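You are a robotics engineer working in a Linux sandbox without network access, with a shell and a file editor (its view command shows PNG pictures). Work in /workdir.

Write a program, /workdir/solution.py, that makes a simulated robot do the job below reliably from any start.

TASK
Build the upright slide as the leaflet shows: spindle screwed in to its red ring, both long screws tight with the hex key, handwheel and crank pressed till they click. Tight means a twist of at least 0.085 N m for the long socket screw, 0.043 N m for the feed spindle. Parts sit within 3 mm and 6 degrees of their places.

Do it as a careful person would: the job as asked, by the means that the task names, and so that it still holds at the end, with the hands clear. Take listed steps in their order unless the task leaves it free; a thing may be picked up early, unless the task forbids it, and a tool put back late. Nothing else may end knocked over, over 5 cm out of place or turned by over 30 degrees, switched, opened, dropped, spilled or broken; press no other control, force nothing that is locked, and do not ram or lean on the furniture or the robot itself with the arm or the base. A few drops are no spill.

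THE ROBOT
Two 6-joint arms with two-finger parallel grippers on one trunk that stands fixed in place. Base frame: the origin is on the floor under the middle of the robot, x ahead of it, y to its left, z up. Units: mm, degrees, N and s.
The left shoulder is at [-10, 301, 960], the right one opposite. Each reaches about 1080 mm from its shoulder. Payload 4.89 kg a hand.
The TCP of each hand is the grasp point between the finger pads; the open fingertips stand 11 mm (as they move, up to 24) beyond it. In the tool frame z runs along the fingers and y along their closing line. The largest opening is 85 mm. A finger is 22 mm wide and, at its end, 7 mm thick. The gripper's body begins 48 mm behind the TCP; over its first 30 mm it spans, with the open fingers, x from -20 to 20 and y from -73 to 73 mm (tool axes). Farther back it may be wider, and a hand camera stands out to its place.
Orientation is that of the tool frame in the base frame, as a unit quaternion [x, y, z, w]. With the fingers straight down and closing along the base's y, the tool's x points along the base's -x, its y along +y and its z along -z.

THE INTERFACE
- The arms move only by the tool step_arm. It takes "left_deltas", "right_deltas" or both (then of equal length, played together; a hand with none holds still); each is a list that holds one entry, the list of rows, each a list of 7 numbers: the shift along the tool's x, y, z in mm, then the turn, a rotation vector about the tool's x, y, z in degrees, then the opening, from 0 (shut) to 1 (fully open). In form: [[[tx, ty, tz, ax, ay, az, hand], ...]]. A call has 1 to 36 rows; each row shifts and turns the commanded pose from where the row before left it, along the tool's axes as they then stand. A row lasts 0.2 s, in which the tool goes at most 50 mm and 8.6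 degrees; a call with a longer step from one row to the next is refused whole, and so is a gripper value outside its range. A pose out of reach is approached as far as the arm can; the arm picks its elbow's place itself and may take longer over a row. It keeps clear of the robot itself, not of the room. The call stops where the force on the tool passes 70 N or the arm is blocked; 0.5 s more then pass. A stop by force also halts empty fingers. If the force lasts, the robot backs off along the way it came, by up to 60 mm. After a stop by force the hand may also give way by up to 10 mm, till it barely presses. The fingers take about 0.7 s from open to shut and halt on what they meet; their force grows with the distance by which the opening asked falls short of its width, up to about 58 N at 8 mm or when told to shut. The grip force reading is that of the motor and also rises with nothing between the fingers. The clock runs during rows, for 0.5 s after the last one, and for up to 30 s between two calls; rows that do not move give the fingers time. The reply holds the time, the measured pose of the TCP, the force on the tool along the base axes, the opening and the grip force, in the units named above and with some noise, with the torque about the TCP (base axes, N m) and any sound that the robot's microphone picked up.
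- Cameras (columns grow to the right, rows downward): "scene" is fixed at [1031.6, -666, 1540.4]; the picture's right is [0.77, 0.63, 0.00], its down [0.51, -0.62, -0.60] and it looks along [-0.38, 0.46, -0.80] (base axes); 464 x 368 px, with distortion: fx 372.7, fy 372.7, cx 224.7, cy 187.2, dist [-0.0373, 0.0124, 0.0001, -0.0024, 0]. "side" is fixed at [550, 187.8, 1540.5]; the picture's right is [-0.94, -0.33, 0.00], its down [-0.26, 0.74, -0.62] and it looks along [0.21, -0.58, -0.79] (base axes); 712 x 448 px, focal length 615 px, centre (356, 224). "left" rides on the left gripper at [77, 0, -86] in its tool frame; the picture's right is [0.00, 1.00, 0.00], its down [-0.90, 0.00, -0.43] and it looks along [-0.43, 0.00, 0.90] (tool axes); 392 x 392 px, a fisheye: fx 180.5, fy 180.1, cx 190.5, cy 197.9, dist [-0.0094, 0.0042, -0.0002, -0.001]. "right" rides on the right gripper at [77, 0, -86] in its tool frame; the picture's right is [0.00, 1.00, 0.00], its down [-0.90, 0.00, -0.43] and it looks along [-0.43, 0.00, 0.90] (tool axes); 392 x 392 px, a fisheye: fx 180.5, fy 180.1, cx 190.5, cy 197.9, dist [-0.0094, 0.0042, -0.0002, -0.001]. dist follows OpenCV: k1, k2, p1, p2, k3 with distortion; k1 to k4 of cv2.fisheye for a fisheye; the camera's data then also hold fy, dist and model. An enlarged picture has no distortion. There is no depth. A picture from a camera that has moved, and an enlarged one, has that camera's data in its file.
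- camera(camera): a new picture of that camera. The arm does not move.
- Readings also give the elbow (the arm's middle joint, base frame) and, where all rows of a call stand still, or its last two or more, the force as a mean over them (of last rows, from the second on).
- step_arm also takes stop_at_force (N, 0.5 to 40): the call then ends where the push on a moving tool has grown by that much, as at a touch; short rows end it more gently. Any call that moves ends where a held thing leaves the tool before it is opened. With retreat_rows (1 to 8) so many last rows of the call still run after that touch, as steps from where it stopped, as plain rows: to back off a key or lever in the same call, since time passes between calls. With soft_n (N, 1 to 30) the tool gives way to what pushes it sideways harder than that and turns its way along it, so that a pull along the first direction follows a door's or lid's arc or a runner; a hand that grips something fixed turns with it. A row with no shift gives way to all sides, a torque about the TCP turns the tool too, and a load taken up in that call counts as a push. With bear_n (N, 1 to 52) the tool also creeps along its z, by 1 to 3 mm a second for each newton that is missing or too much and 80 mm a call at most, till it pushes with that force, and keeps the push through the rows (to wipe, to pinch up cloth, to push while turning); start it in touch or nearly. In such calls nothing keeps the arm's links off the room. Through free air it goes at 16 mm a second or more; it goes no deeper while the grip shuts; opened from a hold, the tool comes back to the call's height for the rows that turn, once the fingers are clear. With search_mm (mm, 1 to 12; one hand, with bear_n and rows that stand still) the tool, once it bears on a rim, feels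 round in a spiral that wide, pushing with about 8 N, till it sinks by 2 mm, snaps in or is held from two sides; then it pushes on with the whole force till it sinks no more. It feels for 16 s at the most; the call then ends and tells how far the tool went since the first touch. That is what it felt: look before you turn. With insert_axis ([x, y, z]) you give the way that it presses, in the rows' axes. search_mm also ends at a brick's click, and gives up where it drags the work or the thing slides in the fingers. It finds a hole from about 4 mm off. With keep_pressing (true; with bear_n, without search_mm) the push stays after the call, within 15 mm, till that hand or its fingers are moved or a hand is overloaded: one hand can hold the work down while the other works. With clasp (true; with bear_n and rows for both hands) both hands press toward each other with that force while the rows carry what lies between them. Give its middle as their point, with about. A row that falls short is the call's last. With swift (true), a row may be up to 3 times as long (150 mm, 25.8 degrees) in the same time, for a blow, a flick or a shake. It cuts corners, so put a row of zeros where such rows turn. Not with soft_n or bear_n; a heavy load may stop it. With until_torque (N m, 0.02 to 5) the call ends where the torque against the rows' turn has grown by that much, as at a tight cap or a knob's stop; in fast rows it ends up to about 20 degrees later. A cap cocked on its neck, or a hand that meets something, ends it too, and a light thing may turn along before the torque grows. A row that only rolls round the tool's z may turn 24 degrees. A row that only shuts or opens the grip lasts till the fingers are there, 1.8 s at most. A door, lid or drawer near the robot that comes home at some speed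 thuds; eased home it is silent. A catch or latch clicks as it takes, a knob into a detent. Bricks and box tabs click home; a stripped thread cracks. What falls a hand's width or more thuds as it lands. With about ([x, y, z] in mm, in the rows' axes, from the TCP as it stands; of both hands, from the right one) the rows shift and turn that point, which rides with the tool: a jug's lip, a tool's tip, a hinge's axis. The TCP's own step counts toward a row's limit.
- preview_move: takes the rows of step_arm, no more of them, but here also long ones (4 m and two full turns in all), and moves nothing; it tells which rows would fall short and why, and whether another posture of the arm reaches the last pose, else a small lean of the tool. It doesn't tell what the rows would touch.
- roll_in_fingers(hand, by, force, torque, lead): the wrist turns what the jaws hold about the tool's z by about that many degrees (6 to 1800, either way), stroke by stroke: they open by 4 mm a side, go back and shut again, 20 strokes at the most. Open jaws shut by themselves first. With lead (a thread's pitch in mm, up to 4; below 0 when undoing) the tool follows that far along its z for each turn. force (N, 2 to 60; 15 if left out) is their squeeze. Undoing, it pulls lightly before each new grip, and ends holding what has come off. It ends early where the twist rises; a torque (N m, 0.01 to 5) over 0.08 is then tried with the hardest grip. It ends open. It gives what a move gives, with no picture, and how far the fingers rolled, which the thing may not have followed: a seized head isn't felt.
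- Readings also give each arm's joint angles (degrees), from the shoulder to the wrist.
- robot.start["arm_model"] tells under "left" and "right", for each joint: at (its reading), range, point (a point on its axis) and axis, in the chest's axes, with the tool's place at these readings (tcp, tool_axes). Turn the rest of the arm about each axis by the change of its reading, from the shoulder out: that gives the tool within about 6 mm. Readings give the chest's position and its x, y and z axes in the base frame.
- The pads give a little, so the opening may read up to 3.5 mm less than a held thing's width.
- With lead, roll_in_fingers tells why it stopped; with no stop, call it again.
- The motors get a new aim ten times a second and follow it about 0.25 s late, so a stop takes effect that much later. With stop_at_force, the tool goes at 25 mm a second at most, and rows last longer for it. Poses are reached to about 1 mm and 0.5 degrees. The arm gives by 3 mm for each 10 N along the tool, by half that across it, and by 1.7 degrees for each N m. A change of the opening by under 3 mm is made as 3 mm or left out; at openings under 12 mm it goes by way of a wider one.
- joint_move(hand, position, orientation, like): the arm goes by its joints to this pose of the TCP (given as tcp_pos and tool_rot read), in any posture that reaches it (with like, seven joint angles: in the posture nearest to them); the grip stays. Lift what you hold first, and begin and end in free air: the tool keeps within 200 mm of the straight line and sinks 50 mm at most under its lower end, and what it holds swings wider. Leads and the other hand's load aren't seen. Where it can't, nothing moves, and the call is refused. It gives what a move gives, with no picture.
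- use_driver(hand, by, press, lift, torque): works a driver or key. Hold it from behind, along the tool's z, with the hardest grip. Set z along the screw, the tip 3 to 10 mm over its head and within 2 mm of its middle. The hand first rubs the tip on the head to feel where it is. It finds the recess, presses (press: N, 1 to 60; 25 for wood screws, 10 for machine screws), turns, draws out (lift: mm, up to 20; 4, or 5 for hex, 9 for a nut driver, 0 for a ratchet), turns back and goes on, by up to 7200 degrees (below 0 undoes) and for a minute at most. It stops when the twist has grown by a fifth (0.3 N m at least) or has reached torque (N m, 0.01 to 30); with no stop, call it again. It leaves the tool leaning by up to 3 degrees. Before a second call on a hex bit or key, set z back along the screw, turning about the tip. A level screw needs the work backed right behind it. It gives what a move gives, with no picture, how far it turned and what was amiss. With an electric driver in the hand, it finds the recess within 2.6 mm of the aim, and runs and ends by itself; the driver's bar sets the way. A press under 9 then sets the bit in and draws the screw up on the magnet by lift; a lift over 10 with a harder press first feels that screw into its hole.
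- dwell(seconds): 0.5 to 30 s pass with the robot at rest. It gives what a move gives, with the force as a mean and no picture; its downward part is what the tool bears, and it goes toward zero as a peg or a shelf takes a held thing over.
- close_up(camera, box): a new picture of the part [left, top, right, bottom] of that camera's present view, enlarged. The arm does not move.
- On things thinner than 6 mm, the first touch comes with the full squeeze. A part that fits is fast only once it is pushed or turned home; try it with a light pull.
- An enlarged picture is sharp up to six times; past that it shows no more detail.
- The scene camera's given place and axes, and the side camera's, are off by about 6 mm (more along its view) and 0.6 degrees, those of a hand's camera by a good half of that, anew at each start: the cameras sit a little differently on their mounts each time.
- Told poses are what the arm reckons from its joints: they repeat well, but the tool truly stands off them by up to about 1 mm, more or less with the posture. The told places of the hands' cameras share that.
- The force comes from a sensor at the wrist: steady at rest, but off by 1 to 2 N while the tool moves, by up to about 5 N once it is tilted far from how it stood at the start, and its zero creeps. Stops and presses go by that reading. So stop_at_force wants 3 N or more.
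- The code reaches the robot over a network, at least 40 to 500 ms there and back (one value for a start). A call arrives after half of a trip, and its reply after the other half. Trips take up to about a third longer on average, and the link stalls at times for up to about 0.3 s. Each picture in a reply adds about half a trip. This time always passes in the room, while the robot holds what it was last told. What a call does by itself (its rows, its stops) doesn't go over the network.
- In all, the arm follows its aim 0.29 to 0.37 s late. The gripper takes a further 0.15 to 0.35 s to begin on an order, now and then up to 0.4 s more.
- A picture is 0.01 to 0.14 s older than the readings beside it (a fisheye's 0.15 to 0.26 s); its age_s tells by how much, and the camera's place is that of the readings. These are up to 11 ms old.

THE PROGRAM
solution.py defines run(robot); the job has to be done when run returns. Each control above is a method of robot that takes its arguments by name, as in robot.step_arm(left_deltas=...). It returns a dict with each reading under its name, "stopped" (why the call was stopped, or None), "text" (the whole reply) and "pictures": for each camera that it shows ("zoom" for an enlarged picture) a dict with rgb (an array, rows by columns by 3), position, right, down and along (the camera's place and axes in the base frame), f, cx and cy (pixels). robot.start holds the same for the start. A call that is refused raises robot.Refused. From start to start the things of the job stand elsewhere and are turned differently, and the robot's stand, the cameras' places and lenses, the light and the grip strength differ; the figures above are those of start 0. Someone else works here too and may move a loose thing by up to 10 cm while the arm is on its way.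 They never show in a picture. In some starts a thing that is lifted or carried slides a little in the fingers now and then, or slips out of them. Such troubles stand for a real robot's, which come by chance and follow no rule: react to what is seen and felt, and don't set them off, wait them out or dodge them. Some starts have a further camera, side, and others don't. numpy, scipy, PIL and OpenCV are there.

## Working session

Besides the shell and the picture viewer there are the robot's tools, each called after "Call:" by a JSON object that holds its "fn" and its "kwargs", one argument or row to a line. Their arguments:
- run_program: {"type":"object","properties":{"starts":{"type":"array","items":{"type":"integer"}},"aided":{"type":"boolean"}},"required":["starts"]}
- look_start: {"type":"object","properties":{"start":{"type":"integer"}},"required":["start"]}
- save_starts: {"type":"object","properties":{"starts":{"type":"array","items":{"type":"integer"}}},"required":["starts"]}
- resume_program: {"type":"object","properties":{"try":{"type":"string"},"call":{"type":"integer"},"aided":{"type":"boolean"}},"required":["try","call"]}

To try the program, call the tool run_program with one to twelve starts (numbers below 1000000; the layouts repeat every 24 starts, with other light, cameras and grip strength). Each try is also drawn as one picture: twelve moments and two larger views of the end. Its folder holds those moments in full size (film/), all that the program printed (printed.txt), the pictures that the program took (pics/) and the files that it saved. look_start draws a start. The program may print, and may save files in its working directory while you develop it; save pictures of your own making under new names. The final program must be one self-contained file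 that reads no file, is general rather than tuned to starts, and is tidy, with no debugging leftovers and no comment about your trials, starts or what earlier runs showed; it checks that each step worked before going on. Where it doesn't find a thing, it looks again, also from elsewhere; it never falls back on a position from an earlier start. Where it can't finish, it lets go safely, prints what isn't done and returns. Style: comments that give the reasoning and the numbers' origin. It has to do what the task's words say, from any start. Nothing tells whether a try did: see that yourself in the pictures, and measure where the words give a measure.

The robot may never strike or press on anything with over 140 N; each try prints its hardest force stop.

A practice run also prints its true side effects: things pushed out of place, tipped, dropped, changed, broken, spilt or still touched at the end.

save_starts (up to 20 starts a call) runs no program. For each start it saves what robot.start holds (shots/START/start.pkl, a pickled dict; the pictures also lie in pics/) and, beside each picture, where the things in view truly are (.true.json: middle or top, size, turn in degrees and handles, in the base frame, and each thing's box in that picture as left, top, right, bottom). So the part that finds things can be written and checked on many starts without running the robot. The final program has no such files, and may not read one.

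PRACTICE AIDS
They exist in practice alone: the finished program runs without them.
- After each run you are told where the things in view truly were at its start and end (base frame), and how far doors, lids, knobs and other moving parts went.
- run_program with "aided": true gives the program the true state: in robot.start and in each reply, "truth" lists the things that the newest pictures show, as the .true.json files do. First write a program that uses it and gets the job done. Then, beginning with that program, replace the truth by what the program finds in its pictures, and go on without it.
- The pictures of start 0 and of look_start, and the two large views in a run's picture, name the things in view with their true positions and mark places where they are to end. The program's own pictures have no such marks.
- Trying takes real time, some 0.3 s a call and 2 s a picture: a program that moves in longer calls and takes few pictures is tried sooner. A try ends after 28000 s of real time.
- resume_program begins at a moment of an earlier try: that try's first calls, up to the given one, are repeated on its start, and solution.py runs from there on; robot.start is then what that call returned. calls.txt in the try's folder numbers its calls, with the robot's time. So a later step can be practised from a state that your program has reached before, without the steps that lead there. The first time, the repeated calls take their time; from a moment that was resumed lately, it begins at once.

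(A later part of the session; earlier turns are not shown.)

```bash
cd /workdir; cat p3_bench.py
```

```text
# ------------------------------------------------------------------------------------ bench

# Colours as Picture.colours gives them: the mean and the spread seen across pictures.
MAT = ((0, 0, 0), (0.1, 0.1, 0.8))
WOOD = ((-0.8, 0.14, -0.4), (0.25, 0.15, 0.5))
WHITE = ((-0.38, -0.14, 0.7), (0.12, 0.1, 0.5))
BLACK = ((-0.39, -0.13, -1.0), (0.14, 0.12, 0.5))
STEEL = ((-0.33, -0.12, 0.3), (0.15, 0.12, 0.9))
LABEL = ((-0.38, -0.12, 0.3), (0.14, 0.12, 0.7))
FOOT_FLANK = ((-0.1, -0.3, -0.5), (0.1, 0.12, 0.6))
COLOURS = {
    "foot": ((-0.13, -0.34, -0.1), (0.1, 0.1, 0.5)),
    "buffer ring": ((-1.7, -0.2, -1.0), (0.5, 0.2, 0.6)),
    "thrust ring": ((-0.52, 0.39, 0.25), (0.15, 0.18, 0.6)),
    "head plate": ((-0.36, -0.2, -0.5), (0.12, 0.1, 0.35)),
    "key": ((-0.14, -0.55, -0.3), (0.15, 0.2, 0.6)),
    "table": WHITE, "collar": WHITE, "handwheel": WHITE,
    "crank": BLACK, "screw": BLACK, "column": STEEL, "spindle": STEEL,
}

# The bench's frame lies on the mat under the first column, with x along the racks, away from
# the robot.  The racks are bolted down, so once they are found, so are the bench's edges and
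# all else that is fixed to it.  The sizes were measured in the hand camera's pictures.
NOMINAL_BENCH_HEIGHT = 740.0
RACKS = (Shape().box((-18, 108), (-17, 17), (0, 36)).box((-18, 108), (51, 85), (0, 36))
         .holes([0, 45], 104, 3.2, 4.1, 6.5, 7))  # with the tops of the columns that stand there
WOODWORK = (Shape().solid((-18, 108), (-17, 17), (0, 36)).solid((-18, 108), (51, 85), (0, 36))
            .solid((-22, 152), (163, 197), (0, 22)).solid((197, 231), (213, 247), (0, 32))
            .solid((153, 187), (10, 40), (0, 12)))
RACK_HOLES = {"column": [(0, 0), (45, 0)], "spindle": [(90, 0)], "screw": [(-3, 68), (33, 68)], "key": [(91, 68)]}
RACK_MOUTHS = {"column": face(7.6), "spindle": face(5.6), "screw": face(3.6), "key": face(3.5)}
RACK_FLOOR, RACK_DEPTH = 4.0, 32.0  # the holes end this far above the mat and are this deep
LOOSE_PARTS = ("foot", "table", "handwheel", "head plate", "collar", "crank", "thrust ring",
               "buffer ring", "buffer ring")
MAT_LOW, MAT_HIGH = np.array([-85, -590]), np.array([280, 160])  # the part of it that is free
FIXTURES = (
    (Shape().solid((-85, 600), (-590, 690), (-40, 0)), np.eye(4)),  # bench top
    (WOODWORK, np.eye(4)),
    (Shape().solid((-30, 120), (-10, 10), (0, 6)).solid((-30, 120), (58, 78), (0, 6))
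     .solid((-34, 164), (170, 190), (0, 6)).solid((160, 180), (-3, 53), (0, 6))
     .solid((204, 224), (200, 260), (0, 6)), np.eye(4)),  # bolted tabs
    (Shape().solid((-15, 145), (172, 188), (0, 75)).solid((198, 230), (214, 246), (0, 150))
     .solid((-85, 280), (245, 690), (0, 60)), np.eye(4)),  # the other kit and its screwdriver
    (Shape().solid((0, 200), (-480, 690), (0, 340)), shift(280 * X) @ turn(Y, 28)),  # leaflets
    (Shape().solid((-600, 600), (-700, -585), (-700, 900)), np.eye(4)),  # wall
    (Shape().solid((-1100, -186), (-700, -480), (-700, 900)), np.eye(4)),  # door frame
)


def rack_guesses(pictures):
    """Frames at which wood on green, summed over the pictures, is laid out like the racks."""
    grid = level_grid([700, 0, NOMINAL_BENCH_HEIGHT + 25], 900, 5)
    evidence = np.mean([picture.likeness(WOOD, grid) - picture.likeness(MAT, grid)
                        for picture in pictures], 0)
    rest = shift([-100, -110, 0])
    found = footprints(evidence, grid, WOODWORK, rest, range(-90, 91, 3), 3)
    return [(score, shift(-25 * Z) @ pose) for score, pose in found]


class Bench:
    """What is known to stand on the bench."""

    def __init__(self):
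        self.frame = None
        self.fixtures, self.parts = [], []
        self.unsurveyed = True

    def set_frame(self, frame):
        self.frame = frame
        self.fixtures = [Thing(shape, frame @ pose) for shape, pose in FIXTURES]
        self.parts = [Thing(SHAPES[kind], hole, kind) for kind in RACK_HOLES for hole in self.holes(kind)]

    @property
    def height(self):
        return self.frame[2, 3]

    @property
    def things(self):
        """Until every loose part has been seen, the tallest of them might lie anywhere."""
        anywhere = Shape().solid(*zip(MAT_LOW, MAT_HIGH), (0, SHAPES["table"].high[2]))
        return self.known + [Thing(anywhere, self.frame)] * self.unsurveyed

    @property
    def known(self):
        return self.fixtures + self.parts

    def holes(self, kind):
        """The poses of such parts in the racks; the key's handle lies across its rack."""
        return [self.frame @ upright([x, y, RACK_FLOOR], 90) for x, y in RACK_HOLES.get(kind, ())]

    def is_racked(self, part):
        return any(length(part.position - hole[:3, 3]) < 6 for hole in self.holes(part.name))

    def free_hole(self, part):
        return next(hole for hole in self.holes(part.name)
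                    if all(other is part or length(other.position - hole[:3, 3]) > 6 for other in self.parts))

    def gap(self, thing, pose, enough=40.0):
        """The least distance that a thing at this pose has from the mat's edges and other things."""
        points = carry(pose, thing.shape.surface(12))
        local = carry(inverse(self.frame), points)[:, :2]
        others = [other for other in self.known[1:] if other is not thing]
        return min((local - MAT_LOW).min(), *[other.distance(points, enough).min() for other in others])

    def room(self, spots, ignore=()):
        """How far points on the mat are from its near edges and from all known things, up to 120."""
        points = np.stack([spots * [1, 1, 0] + (self.height + z) * Z for z in (3, 10)])
        gaps = [other.distance(points, 120).min(0) for other in self.known[1:] if other not in ignore]
        return np.min([*gaps, (carry(inverse(self.frame), spots)[..., :2] - MAT_LOW).min(-1)], 0)

    def recognise(self, pictures, kind, rests, instead_of=()):
        """The likeliest place in any picture of a part lying in one of these ways, or None.

        Its colour and footprint propose places, and its edges decide between them.
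        """
        shape, proposals = SHAPES[kind], []
        others = [other for other in self.known if other not in instead_of]
        for picture, rest in itertools.product(pictures, rests):
            top = Thing(shape, rest).corners()[:, 2].max()
            ray = picture.ray(np.array(picture.tone.shape[1::-1]) / 2)
            grid = level_grid(picture.eye + ray * (self.height + 0.8 * top - picture.eye[2]) / ray[2], 230, 2)
            evidence = 2 * picture.likeness(COLOURS[kind], grid) - 1
            yaws = [0] if kind in ROUND_PARTS and rest[2, 2] > 0.99 else range(0, 360, 10)
            for score, pose in footprints(evidence, grid, shape, rest, yaws, 4):
                thing = Thing(shape, shift(-0.8 * top * Z) @ pose, kind)
                if (score > 0.2 and self.room(thing.middle, instead_of) > 3
                        and in_sight(thing.middle[None], picture.eye, others).all()):
                    proposals.append((score, picture, thing))
        best, best_score = None, 0.15
        for score, picture, thing in sorted(proposals, key=lambda proposal: -proposal[0])[:5]:
            found = match_lying(picture.behind(others), thing, 9, 12, either_way=True)
            if found.quality > 0.6 and score * found.quality > best_score:
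                best, best_score = Thing(shape, found.pose, kind), score * found.quality
        return best


def match_lying(picture, part, reach, yaw, either_way=False):
    """Matches a part that lies on the mat, if need be also turned end for end."""
    if part.name in ROUND_PARTS and part.pose[2, 2] > 0.99:
        return match(picture, part, flat_play(part.middle, reach))
    twin = Thing(part.shape, turn(Z, 180, part.middle) @ part.pose)
    return max((match(picture, thing, flat_play(part.middle, reach, yaw)) for thing in (part, twin)[:1 + either_way]),
               key=lambda found: found.quality)
```

```bash
cd /workdir; cat p4_hand.py; cat p5_grasp.py
```

```text
# ------------------------------------------------------------------------------------- arms

# Link sizes, worked out from robot.start["arm_model"]: the wrist's offset from the plane of the
# arm, upper arm, forearm, the link between the wrist's bends, and from there to the TCP.
WRIST_OFFSET, UPPER_ARM, FOREARM, WRIST_LINK, TOOL_LENGTH = 134, 425, 392, 100, 242
LONGEST_SPAN = UPPER_ARM + FOREARM - 2.5
ROLL_LIMIT = 168  # the last joint stops at 175 degrees
FULL_OPENING = 85
NOMINAL_MOUNT = shift([76.6, 0, -85.5]) @ turn(Y, -25.45) @ turn(Z, 90)  # the camera in the tool
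# Hand yaw and lean, distance, and the view's tilt and bearing; yaws count from the arm's direction.
CALIBRATION_VIEWS = ((0, 0, 170, 0, 0), (0, 0, 260, 0, 0), (0, 0, 190, 22, 180), (0, 0, 190, 22, 90),
                     (0, -35, 170, 28, 0), (0, 15, 170, 35, 180), (100, 0, 170, 0, 0), (-100, 0, 170, 0, 0))
ROUTE_MARGIN = 14  # fast moves stray a few mm from their line
ARM_MARGIN = 12  # where the arm stops; in passing, half of it will do
CRUISING_HEIGHT = 50  # the table, the tallest loose part, is 42 high


def tip_reach(opening):
    """How far the fingertips stand beyond the TCP; they swing back as they open."""
    return np.interp(opening, [0, 12, 25, 42, 64, 85], [22.9, 23.2, 22.7, 21.2, 16.7, 9.7])


@functools.lru_cache(None)
def gripper(opening):
    """The hand's shape in the tool frame, as pictures of it show, and points on its surface."""
    shape, inner, tip = Shape(), opening / 2, tip_reach(opening)
    # Each finger's outer flank runs from its tip over a knuckle to a knee beside the palm.
    knee, knee_y = -61 - 0.28 * opening, 62 + opening / 12
    flank = [knee, tip - 51, tip - 18, tip - 6], [knee_y, inner + 32, inner + 13, inner + 7]
    levels = [*(tip - np.array([0, 6, 14, 22, 30, 38, 46, 55, 64, 74])), -97]
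    for side in (-1, 1):
        for bottom, top in zip(levels, levels[1:]):
            outer, half_x = np.interp([top, bottom], *flank).max(), 11 + 3 * (top < tip - 23)
            shape.solid((-half_x, half_x), (side * inner, side * outer), (top, bottom))
        shape.solid((-20, 20), (side * inner, side * (inner + 14)), (-70, tip - 37))  # inner link
    shape.solid((-20, 20), (-42, 42), (-104, -55))  # palm
    shape.solid((-39, 39), (-39, 39), (-170, -100), is_round=True)  # motor
    shape.solid((-55, -30), (-20, 20), (-122, -86))  # junction box
    # The camera and its bracket take up room, but can't block the camera's own view.
    camera = Shape().solid((62, 97), (-16, 16), (-118, -84)).solid((30, 62), (-16, 16), (-135, -110))
    points = np.vstack([shape.surface(7.5), camera.surface(9)])
    # Points where two solids meet lie inside the whole.
    inside = np.all([shape.distance(points + 0.5 * side * axis) < 0.1 for axis in (X, Y, Z) for side in (-1, 1)], 0)
    return shape, np.unique(points[~inside].round(1), axis=0)


def between(start, end, long_way=False, step=15.0, step_angle=5.0):
    """Poses from one to another: the hand's lean and its spin about the upright change evenly."""
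    def split(pose):
        normal = np.cross(-Z, pose[:3, 2])
        lean = normal / (length(normal) + 1e-12) * np.arctan2(length(normal), -pose[2, 2])
        return lean, heading(-Rotation.from_rotvec(-lean).apply(pose[:3, 0]))
    (lean0, yaw0), (lean1, yaw1) = split(start), split(end)
    spin = wrapped(yaw1 - yaw0)
    spin -= 360 * np.sign(spin) * long_way
    way, angle = end[:3, 3] - start[:3, 3], abs(spin) + np.degrees(length(lean1 - lean0))
    count = int(max(length(way) / step, angle / step_angle)) + 1
    poses = []
    for share in np.arange(1, count + 1) / count:
        pose = tool_pose(start[:3, 3] + share * way, yaw0 + share * spin)
        pose[:3, :3] = cv2.Rodrigues(lean0 + share * (lean1 - lean0))[0] @ pose[:3, :3]
        poses.append(pose)
    return poses


def least_gap(spots, obstacles, enough, radii=0.0):
    """The least gap, up to `enough`, from points or balls to the obstacles."""
    (things, lows, highs), reach = obstacles, np.max(radii) + enough
    near = np.flatnonzero(((spots.max(0) + reach > lows) & (spots.min(0) - reach < highs)).all(1))
    return min([enough, *[(things[i].distance(spots, reach) - radii).min() for i in near]])


def around(point, field):
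    return point + field / 2 * np.array([X, -X, Y, -Y, (X + Y) / 1.5, (X - Y) / 1.5, (Y - X) / 1.5, -(X + Y) / 1.5])


class Hand:
    """One arm with its gripper and camera."""

    def __init__(self, robot, name, bench):
        self.robot, self.name, self.bench = robot, name, bench
        self.side = 1 if name == "left" else -1
        start = self.reply = robot.start
        self.shoulder = np.add(start["arm_model"][name]["point"][0], start["chest position"])
        self.lens = start["pictures"][name]
        self.mount = NOMINAL_MOUNT
        self.opening = FULL_OPENING  # as last asked for
        self.held, self.hold = None, None  # the part in the fingers and its pose in the tool frame
        self.sounds = []
        self.other = None

    # Readings

    def reading(self, key):
        return self.reply[f"{self.name}_{key}"]

    @property
    def pose(self):
        pose = shift(self.reading("tcp_pos"))
        pose[:3, :3] = Rotation.from_quat(self.reading("tool_rot")).as_matrix()
        return pose

    @property
    def width(self):
        return self.reading("gripper_width")

    # Reach and room

    def posture(self, pose):
        """The last joint's angle and balls (x, y, z, radius) that cover the arm; None out of reach."""
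        axis = pose[:3, 2]
        wrist = pose[:3, 3] - TOOL_LENGTH * axis - self.shoulder
        if length(wrist[:2]) < 2 * WRIST_OFFSET:
            return None
        bearing = np.radians(heading(wrist)) + self.side * np.arcsin(WRIST_OFFSET / length(wrist[:2]))
        outward = np.array([np.cos(bearing), np.sin(bearing), 0])
        leftward = np.array([-outward[1], outward[0], 0])
        link = np.cross(axis, leftward)
        if length(link) < 0.5:  # the wrist would be near its singular posture
            return None
        link /= length(link)
        bend, inward = wrist - WRIST_LINK * link, -self.side * leftward
        span = np.hypot(bend @ outward, bend[2])
        roll = np.degrees(np.arctan2(-link @ pose[:3, 1], -link @ pose[:3, 0]))
        if not 200 < span < LONGEST_SPAN or abs(roll) > ROLL_LIMIT:
            return None
        rise = np.arctan2(bend[2], bend @ outward) + np.arccos(
            (UPPER_ARM ** 2 + span ** 2 - FOREARM ** 2) / (2 * UPPER_ARM * span))
        elbow = UPPER_ARM * (np.cos(rise) * outward + np.sin(rise) * Z)
        hub = bend - WRIST_OFFSET * inward
        limbs = ((138 * inward, elbow + 138 * inward, 60, 9), (elbow + 150 * inward, elbow, 62, 4),
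                 (elbow, hub, 56, 14), (hub, bend, 44, 5),
                 (bend - 20 * link, wrist, 44, 4), (wrist - 20 * axis, wrist + 90 * axis, 42, 4))
        return roll, np.vstack([np.c_[np.linspace(a, b, count) + self.shoulder, np.full(count, radius)]
                                for a, b, radius, count in limbs])

    def obstacles(self, ignore=()):
        """All that this arm must not touch, the other arm included, each with its bounding box."""
        things = [thing for thing in self.bench.things if thing is not self.held and thing not in ignore]
        other, posture = Shape(), self.other.posture(self.other.pose)
        for *middle, radius in posture[1] if posture else ():
            other.solid(*[(value - radius, value + radius) for value in middle], is_round=True)
        things.append(Thing(Shape().solid((-100, 100), (-75, 75), (-170, 25)), self.other.pose))
        things += [Thing(other, np.eye(4))] * bool(posture)
        corners = np.array([thing.corners() for thing in things])
        return things, corners.min(1), corners.max(1)

    def arm_gap(self, pose, obstacles, enough=ARM_MARGIN):
        """The least gap, up to `enough`, from the arm's links to anything."""
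        posture = self.posture(pose)
        if posture is None:
            return -np.inf
        return least_gap(posture[1][:, :3], obstacles, enough, posture[1][:, 3])

    def clearance(self, pose, obstacles, opening=None, load=None, enough=ROUTE_MARGIN, margin=ARM_MARGIN):
        """The least gap, up to `enough`, from the hand and its load (tool frame points) to anything.

        Where the arm's links don't keep their margin, there is none at all.
        """
        if self.arm_gap(pose, obstacles, margin + 1) < margin:
            return -np.inf
        points = gripper(round(self.width if opening is None else opening))[1]
        return least_gap(carry(pose, points if load is None else np.vstack([points, load])), obstacles, enough)

    def load(self):
        return None if self.held is None else carry(self.hold, self.held.shape.surface(8))

    def raised(self, pose, height):
        """The pose at this height or above, drawn toward the shoulder if the arm's reach needs it."""
        inward = (self.shoulder - pose[:3, 3]) * [1, 1, 0]
        for pull in range(0, 200, 8):
            corner = shift(max(0, height - pose[2, 3]) * Z + pull * inward / length(inward)) @ pose
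            if self.posture(corner):
                break
        return corner

    def route(self, goal):
        """The lowest clear way as legs of (end, whether it spins the long way, least gap), or None."""
        start, obstacles, load = self.pose, self.obstacles(), self.load()
        margin = np.clip(self.arm_gap(start, obstacles) - 2, -20, ARM_MARGIN / 2)
        ends = [(pose[:3, 3], max(self.clearance(pose, obstacles, load=load, margin=margin), -5))
                for pose in (start, goal)]
        if ends[1][1] < 1:
            return None

        def leg(begin, end, long_way):
            poses, least = between(begin, end, long_way), np.inf
            postures = [self.posture(pose) for pose in poses]
            if None in postures or abs(np.diff([roll for roll, _ in postures])).max(initial=0) > 40:
                return None
            for pose in poses:
                # Straight over the ends a narrow gap will do; it has to open up away from them.
                wanted = [min(gap - 1, 2) + 0.4 * length((pose[:3, 3] - spot)[:2]) for spot, gap in ends]
                gap = self.clearance(pose, obstacles, load=load, margin=margin)
                if gap < min(ROUTE_MARGIN - 1, *wanted):
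                    return None
                least = min(least, gap)
            return end, long_way, least

        def over(pose, height):
            # Loose parts may have been moved, so all but short ways pass over the tallest of them.
            points = np.vstack([gripper(round(self.width))[1], *[load] * (load is not None)])
            lacking = self.bench.height + CRUISING_HEIGHT - carry(pose, points)[:, 2].min()
            is_far = length((goal - start)[:2, 3]) > 25
            return self.raised(pose, max(height, pose[2, 3] + lacking * is_far))

        def ways():
            heights = np.arange(min(start[2, 3], goal[2, 3], 1090), 1100, 25)
            yield from ([over(start, height), over(goal, height)] for height in heights)
            # Far out, the arm can rise only by drawing in, and may first have to swing clear.
            for height, swing in itertools.product(heights[::-2], (8, -8)):
                aside = turn(Z, swing, self.shoulder) @ over(start, 0)
                yield [over(start, 0), aside, over(aside, height), over(goal, height)]
            bearing = heading(start[:3, 3] + goal[:3, 3] - 2 * self.shoulder)
            hub = upright(self.shoulder, bearing) @ tool_pose([560, 0, 110], 0)
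            yield from ([over(start, height), hub, over(goal, height)] for height in (940, 1000, 1060))

        for corners in ways():
            legs = []
            for begin, end in zip([start, *corners], [*corners, goal]):
                if not np.allclose(begin, end) and None not in legs:
                    legs.append(leg(begin, end, False) or leg(begin, end, True))
            if None not in legs:
                return legs
        return None

    # Moving

    def call(self, control, **arguments):
        try:
            self.reply = getattr(self.robot, control)(**arguments)
        except self.robot.Refused as refusal:
            raise Setback(f"{control} was refused: {refusal}") from None
        self.sounds += [line for line in self.reply["text"].splitlines() if line.startswith("heard")]
        if self.held is not None:
            self.held.pose = self.pose @ self.hold
            if self.width < 2:
                part, self.held = self.held, None
                raise Dropped(part)
        return self.reply["stopped"]

    def play(self, rows, **options):
        """Runs rows of six numbers; returns why they were stopped, if they were."""
        rows = [[*map(float, row), self.opening / FULL_OPENING] for row in rows]
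        for first in range(0, len(rows), 36):
            stopped = self.call("step_arm", **{f"{self.name}_deltas": [rows[first:first + 36]]}, **options)
            if stopped:
                return stopped
        return None

    def follow(self, poses, rest=0, **options):
        """Rows are reckoned from where the tool is read to be, so no error adds up between moves."""
        poses = [self.pose, *poses]
        rows = [np.r_[(inverse(a) @ b)[:3, 3], rotation_between(a, b)] for a, b in zip(poses, poses[1:])]
        return self.play(rows + [np.zeros(6)] * rest, **options)

    def line(self, goal, step=40.0, long_way=False, **options):
        return self.follow(between(self.pose, goal, long_way, step, 8.3), **options)

    def rise(self, distance, step=20.0):
        """Straight up, as far as the arm reaches."""
        poses = [pose for pose in between(self.pose, shift(distance * Z) @ self.pose, step=2) if self.posture(pose)]
        if poses:
            self.line(poses[-1], step)

    def back_off(self):
        """Draws the open fingers off what they held: back along them, or else straight up."""
        goal = self.pose @ shift(-28 * Z)
        if self.posture(goal):
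            self.line(goal, step=10)
        else:
            self.rise(28, step=10)

    def lower(self, distance, force, step=3.0, **options):
        """Straight down until something pushes back; True if it did."""
        return bool(self.line(shift(-distance * Z) @ self.pose, step, stop_at_force=force, **options))

    def travel(self, goal):
        """Goes to a pose by a clear way, slowly where that is narrow, and comes to rest."""
        legs = self.route(goal)
        if legs is None:
            raise Setback("no clear way for the arm")
        for end, long_way, gap in legs:
            stopped = self.line(end, 40 if gap > 9 else 14, long_way, rest=3 * (end is legs[-1][0]))
            if stopped:
                raise Setback(f"a move was {stopped}")

    def settle(self, goal, point=(0, 0, 0), within=0.25):
        """Works off the joints' play until a point of the tool frame stands where the goal has it.

        Each try ends going down, so that going on downward does not shift the play again.
        """
        for _ in range(4):
            miss = carry(goal, point) - carry(self.pose, point)
            askew = length(rotation_between(self.pose, goal))
            if length(miss[:2]) < within and abs(miss[2]) < 1.5 and askew < 0.6:
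                return
            aim = goal if askew > 0.4 else shift(miss) @ self.pose
            self.follow([*between(self.pose, shift(5 * Z) @ aim), shift(5 * Z) @ aim, shift(2.5 * Z) @ aim, aim], rest=1)

    def set_fingers(self, opening):
        self.opening = opening
        self.play([np.zeros(6)] * 2)

    # Looking

    def snap(self, points):
        """An enlarged picture that takes in these points."""
        pixels = project(self.lens, self.pose @ self.mount, points)
        size = self.lens["rgb"].shape[0]
        # A sixth of the view is as sharp as it gets; boxes much over 160 px come back distorted.
        box = int(np.clip(np.ptp(pixels, axis=0).max(), size / 6 + 1, 160))
        left, top = np.clip((pixels.min(0) + pixels.max(0) - box) / 2, 0, size - box).astype(int).tolist()
        data = self.robot.close_up(camera=self.name, box=[left, top, left + box, top + box])["pictures"]["zoom"]
        # The picture's axes have one more decimal than the tool's reading, so they give its turn.
        tool = moved_to(camera_pose(data) @ inverse(NOMINAL_MOUNT), self.pose[:3, 3])
        blockers = [Thing(gripper(max(0, round(self.width - 3)))[0], tool)] + [self.held] * bool(self.held)
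        return Picture(data, tool @ self.mount, tool, blockers)

    def look(self, point, field, *arguments, **options):
        """Goes to a view of a spot and takes an enlarged picture that is `field` wide there."""
        pose = self.view(point, field, *arguments, **options)
        if pose is None:
            raise Setback("no place from which to look")
        self.travel(pose)
        return self.snap(around(point, field))

    def view(self, point, field, distance=160.0, like=None, bearing=None, tilts=(0, 8, 16, 24, 32, 40)):
        """The tool's pose for seeing a spot from as nearly straight above as the arm allows, or None.

        From there a place doesn't depend on heights, and with the hand turned as it will be
        to work there (`like`), the errors of the arm and the camera's mount largely cancel.
        The view tilts toward the shoulder if it must, or toward `bearing` if that is given.
        """
        like = self.pose if like is None else like
        bearing = heading(self.shoulder - point) if bearing is None else bearing
        turns = [like] + [tool_pose(point, yaw, lean) for lean in (0, -20, 20, -40, 40) for yaw in range(0, 360, 20)]
        options = []
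        for tilt, extra, hand in itertools.product(tilts, (0, 40, 90), turns):
            ray = -(upright((0, 0, 0), bearing) @ turn(Y, tilt))[:3, 2]
            camera = hand[:3, :3] @ self.mount[:3]
            if ray @ camera[:, 2] > np.cos(np.radians(38)):
                cost = 6 * tilts.index(tilt) ** 1.3 + extra / 10 + length(rotation_between(like, hand)) / 12
                options.append((cost + 2 * (hand is not like), moved_to(hand, point - (distance + extra) * ray - camera[:, 3])))
        spots = point + min(0.25 * field, 30) * np.array([0 * X, X, -X, Y, -Y])
        obstacles, load = self.obstacles(), self.load()

        def is_good(pose):
            own = [Thing(gripper(round(self.width))[0], pose)]
            own += [Thing(self.held.shape, pose @ self.hold)] if self.held else []
            return (self.posture(pose) and in_sight(spots, carry(pose, self.mount[:3, 3]), own).all()
                    and self.clearance(pose, obstacles, load=load) >= ROUTE_MARGIN - 2)

        good = filter(is_good, (pose for _, pose in sorted(options, key=lambda option: option[0])))
        return next((pose for pose in itertools.islice(good, 8) if self.route(pose) is not None), None)

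    def measure_hold(self):
        """Measures how the held part sits in the fingers; False if the picture doesn't show it well.

        The pads fix it but for a shift along them and a turn about the closing line.  A slide
        along the fingers looks much like such a shift, so it is assumed only if it fits better.
        """
        part = self.held
        picture = self.snap(part.middle + 1.25 * (carry(part.pose, part.shape.surface(8)) - part.middle))
        part.pose = picture.tool @ self.hold
        (x, y, z), spot = picture.tool[:3, :3].T, carry(part.pose, GRIPS[part.name].spot)
        plays = [Play(x, 1.5, spot), Play(y, 1)]
        if part.name not in ROUND_PARTS or self.hold[2, 2] > -0.9:
            plays.insert(0, Play(z, 1.5, spot))
        steady = match(picture, part, plays + [Play(y, 4, spot), Play(x, 2.5), Play(z, 0.6)])
        slid = match(picture, part, plays + [Play(y, 15, spot), Play(x, 8), Play(z, 12)])
        best = slid if slid.quality > steady.quality + 0.05 else steady
        if best.quality > 0.5:
            self.hold = inverse(picture.tool) @ best.pose
        part.pose = self.pose @ self.hold
        return best.quality > 0.5

    def sight(self, anchors):
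        """Views of the two column tops from all sides, as (picture, which column, pixel).

        Turning the hand shows where the camera sits across it; leaning it shows how far along.
        """
        middle, sightings = anchors.mean(0), []
        outward = heading(middle - self.shoulder)
        for yaw, lean, distance, tilt, bearing in CALIBRATION_VIEWS:
            try:
                picture = self.look(middle, 80, distance, tool_pose(middle, outward + yaw, lean),
                                    outward + bearing, (tilt,))
            except Setback:
                continue
            for i, anchor in enumerate(anchors):
                found = match(picture, Thing(COLUMN_TOP, shift(anchor)), flat_play(anchor, 12))
                if found.quality > 0.65:
                    sightings.append((picture, i, picture.project(found.pose[:3, 3])))
        if len(sightings) < 1.2 * len(CALIBRATION_VIEWS):
            raise Setback("too few views of the columns to calibrate the camera")
        return sightings

    def calibrate(self, sightings, anchors, height_error):
        """Finds the camera's true mount and returns the places of the sighted column tops."""
        def unpack(values):
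            mount = NOMINAL_MOUNT @ shift(values[:3]) @ turn(values[3:6], 1)
            return mount, anchors + np.c_[values[7:].reshape(2, 2), [values[6]] * 2]

        def misses(values):
            mount, places = unpack(values)
            seen = [(project(picture.lens, picture.tool @ mount, places[i]) - pixel)
                    * length(places[i] - picture.eye) / picture.lens["f"] for picture, i, pixel in sightings]
            # A sighting is good to 0.2 mm; the mount is said to be off by some 4 mm and 0.4 degrees.
            return np.r_[np.ravel(seen) / 0.2, values[:7] / [4, 4, 6, 0.4, 0.4, 0.4, height_error]]

        solution = least_squares(misses, np.zeros(11), loss="soft_l1")
        if np.median(abs(solution.fun)) > 1.5:
            raise Setback("the views of the columns disagree")
        self.mount, places = unpack(solution.x)
        return places

    def touch(self, point):
        """Rests the shut fingertips on a point; returns how much higher than that they stopped."""
        self.set_fingers(0)
        poses = [tool_pose(point + (tip_reach(0) + 12) * Z, yaw) for yaw in range(0, 360, 30)]
        obstacles = self.obstacles()
        pose = max(poses, key=lambda pose: self.clearance(pose, obstacles, enough=8)
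                   - length(rotation_between(self.pose, pose)) / 100)
        self.travel(pose)
        self.settle(pose, within=0.5)
        if not self.lower(19, force=5, step=1.2):
            self.rise(19)
            raise Setback("nothing is felt where a part should be")
        return self.pose[2, 3] - tip_reach(0) - point[2]

    def draw_in(self):
        """Pulls the hand a stretch toward its shoulder, which is safe before the room is known."""
        inward = (self.shoulder - self.pose[:3, 3]) * [1, 1, 0]
        if length(inward) > 450:
            self.line(shift(90 * inward / length(inward) + 20 * Z) @ self.pose, rest=3)

    def park(self):
        """Folds the arm in, as far out of the other's way as the room allows."""
        for bearing in range(15, -75, -15):
            pose = turn(Z, self.side * bearing, self.shoulder) @ tool_pose(self.shoulder + [390, 0, 130], 0)
            if self.clearance(pose, self.obstacles(), enough=50) >= 50 and self.route(pose) is not None:
                return self.travel(pose)


# ----------------------------------------------------------------------------------- grasps

# The spot of a part that the pads hold, how far below it the fingertips reach, and the ways to
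# close on it as (direction, width); no direction means any diameter.  Only the first way is
# used for fitting.  The spots are high enough for the fingers to clear what is already built.
Grip = namedtuple("Grip", "spot bite ways")
GRIPS = {
    "foot": Grip((0, 0, 11), 9, [(Y, 76)]),
    "column": Grip((0, 0, 90), 9, [(None, 14)]),
    "buffer ring": Grip((0, 0, 4), 4, [(None, 24)]),
    "table": Grip((0, -4, 28), 8, [(Y, 34), (X, 76)]),
    "spindle": Grip((0, 0, 69), 7, [(None, 10)]),
    "thrust ring": Grip((0, 0, 4), 4, [(None, 20)]),
    "head plate": Grip((0, 0, 8), 6, [(Y, 32), (X, 76)]),
    "screw": Grip((0, 0, 121), 7, [(None, 10)]),
    "key": Grip((0, 0, 98), 12, [(X, 68), (Y, 16)]),  # lengthwise, the handle hides no shaft
    "collar": Grip((0, 0, 6), 4, [(None, 26)]),
    "handwheel": Grip((0, 0, 10), 7, [(None, 54)]),
    "crank": Grip((0, 0, 28), 7, [(None, 13), (Z, 36)]),
}
PAD_HALF_WIDTH = 11
HOVER = 25  # the last stretch down to a part is guarded
LEAST_GAP = 2.0  # places are known to about 1 mm
RELEASE_GAP = 4  # on each side, on letting go
Grasp = namedtuple("Grasp", "pose width opening hold")
EVERY_SPIN = range(0, 360, 15)


def grasp_pose(part, width, yaw, lean, floor):
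    """The tool's pose for a grasp whose fingertips stay above `floor`."""
    grip, tip = GRIPS[part.name], tip_reach(width)
    spot, axes = carry(part.pose, grip.spot), tool_pose((0, 0, 0), yaw, lean)[:3, :3]
    closing = axes[:, 1] if part.pose[2, 2] < 0.9 else 0 * Y
    spot += closing * (closing @ (part.middle - spot))
    slope = axes[2, 0]
    # Leaning pads reach down only with one corner, so that is the one to put beside the spot.
    position = spot - axes @ [-np.clip(14 * slope, -7, 7), 0, tip - 3]
    corner = axes @ [-PAD_HALF_WIDTH * np.sign(slope), 0, tip]
    position[2] = max(floor, spot[2] - grip.bite) - corner[2]
    # What leans in its rack is taken at that lean, so that it comes to lie along the fingers.
    askew = np.cross(Z, part.pose[:3, 2]) * (part.pose[2, 2] > 0.9)
    return turn(askew, np.degrees(1), spot) @ tool_pose(position, yaw, lean)


def closing_yaws(part, direction):
    """The hand's yaws at which level pads lie flat on the part."""
    axis = part.pose[:3, 2]
    if direction is None:
        return range(0, 360, 10) if abs(axis[2]) > 0.9 else (heading(axis), heading(-axis))
    normal = part.pose[:3, :3] @ direction
    return (heading(normal) + 90, heading(normal) - 90) if abs(normal[2]) < 0.2 else ()


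def grasps(hand, part, leans, ways):
    """The grasps that the arm reaches and that have room, roomiest first for each lean in turn."""
    obstacles = hand.obstacles(ignore=[part, hand.bench.fixtures[0]])
    with_bench = hand.obstacles(ignore=[part])
    for lean, floor in itertools.product(leans, (1.2, 4)):
        options = []
        for direction, width in ways:
            for yaw in closing_yaws(part, direction):
                pose = grasp_pose(part, width, yaw, lean, hand.bench.height + floor)
                hover = shift(HOVER * Z) @ pose
                if not (hand.posture(pose) and hand.posture(hover)):
                    continue
                for slack in (14, 7):
                    opening = min(width + slack, FULL_OPENING)
                    gap = min(hand.clearance(at, obstacles, opening, enough=10) for at in (pose, hover))
                    if gap >= LEAST_GAP and hand.clearance(pose, with_bench, opening, enough=1) > 0:
                        cost = (length(rotation_between(hand.pose, pose)) / 90 - gap - slack / 3
                                + 2 * (not sees_from_above(hand, pose, part.middle)))
                        options.append((cost, Grasp(pose, width, opening, inverse(pose) @ part.pose)))
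                        break
        yield from (grasp for _, grasp in sorted(options, key=lambda option: option[0]))


def sees_from_above(hand, pose, point):
    """Whether the arm can hold its camera straight over a point with the hand turned like this."""
    return hand.posture(moved_to(pose, point + 160 * Z - pose[:3, :3] @ hand.mount[:3, 3])) is not None


def best_placing(hand, part, hold, width, places, lift):
    """Of these poses for a held part, the one that leaves the hand the most room; None if none does."""
    obstacles, best, best_cost = hand.obstacles(ignore=[part]), None, np.inf
    for place in places:
        pose = place @ inverse(hold)
        posture = hand.posture(pose)
        if posture and pose[2, 2] < -0.17 and hand.posture(shift(lift * Z) @ pose):
            # The fingertips may come as close to the bench as they were in picking the part up.
            gap = hand.clearance(shift(Z) @ pose, obstacles, min(width + 2 * RELEASE_GAP, FULL_OPENING), enough=8)
            cost = (abs(posture[0]) / 90 - gap + 100 * length(place[2, :2]) * (place[2, 2] > 0.9)
                    + 2 * (not sees_from_above(hand, pose, place[:3, 3] + 20 * Z)))
            if gap >= 1.2 and cost < best_cost:
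                best, best_cost = place, cost
    return best
```

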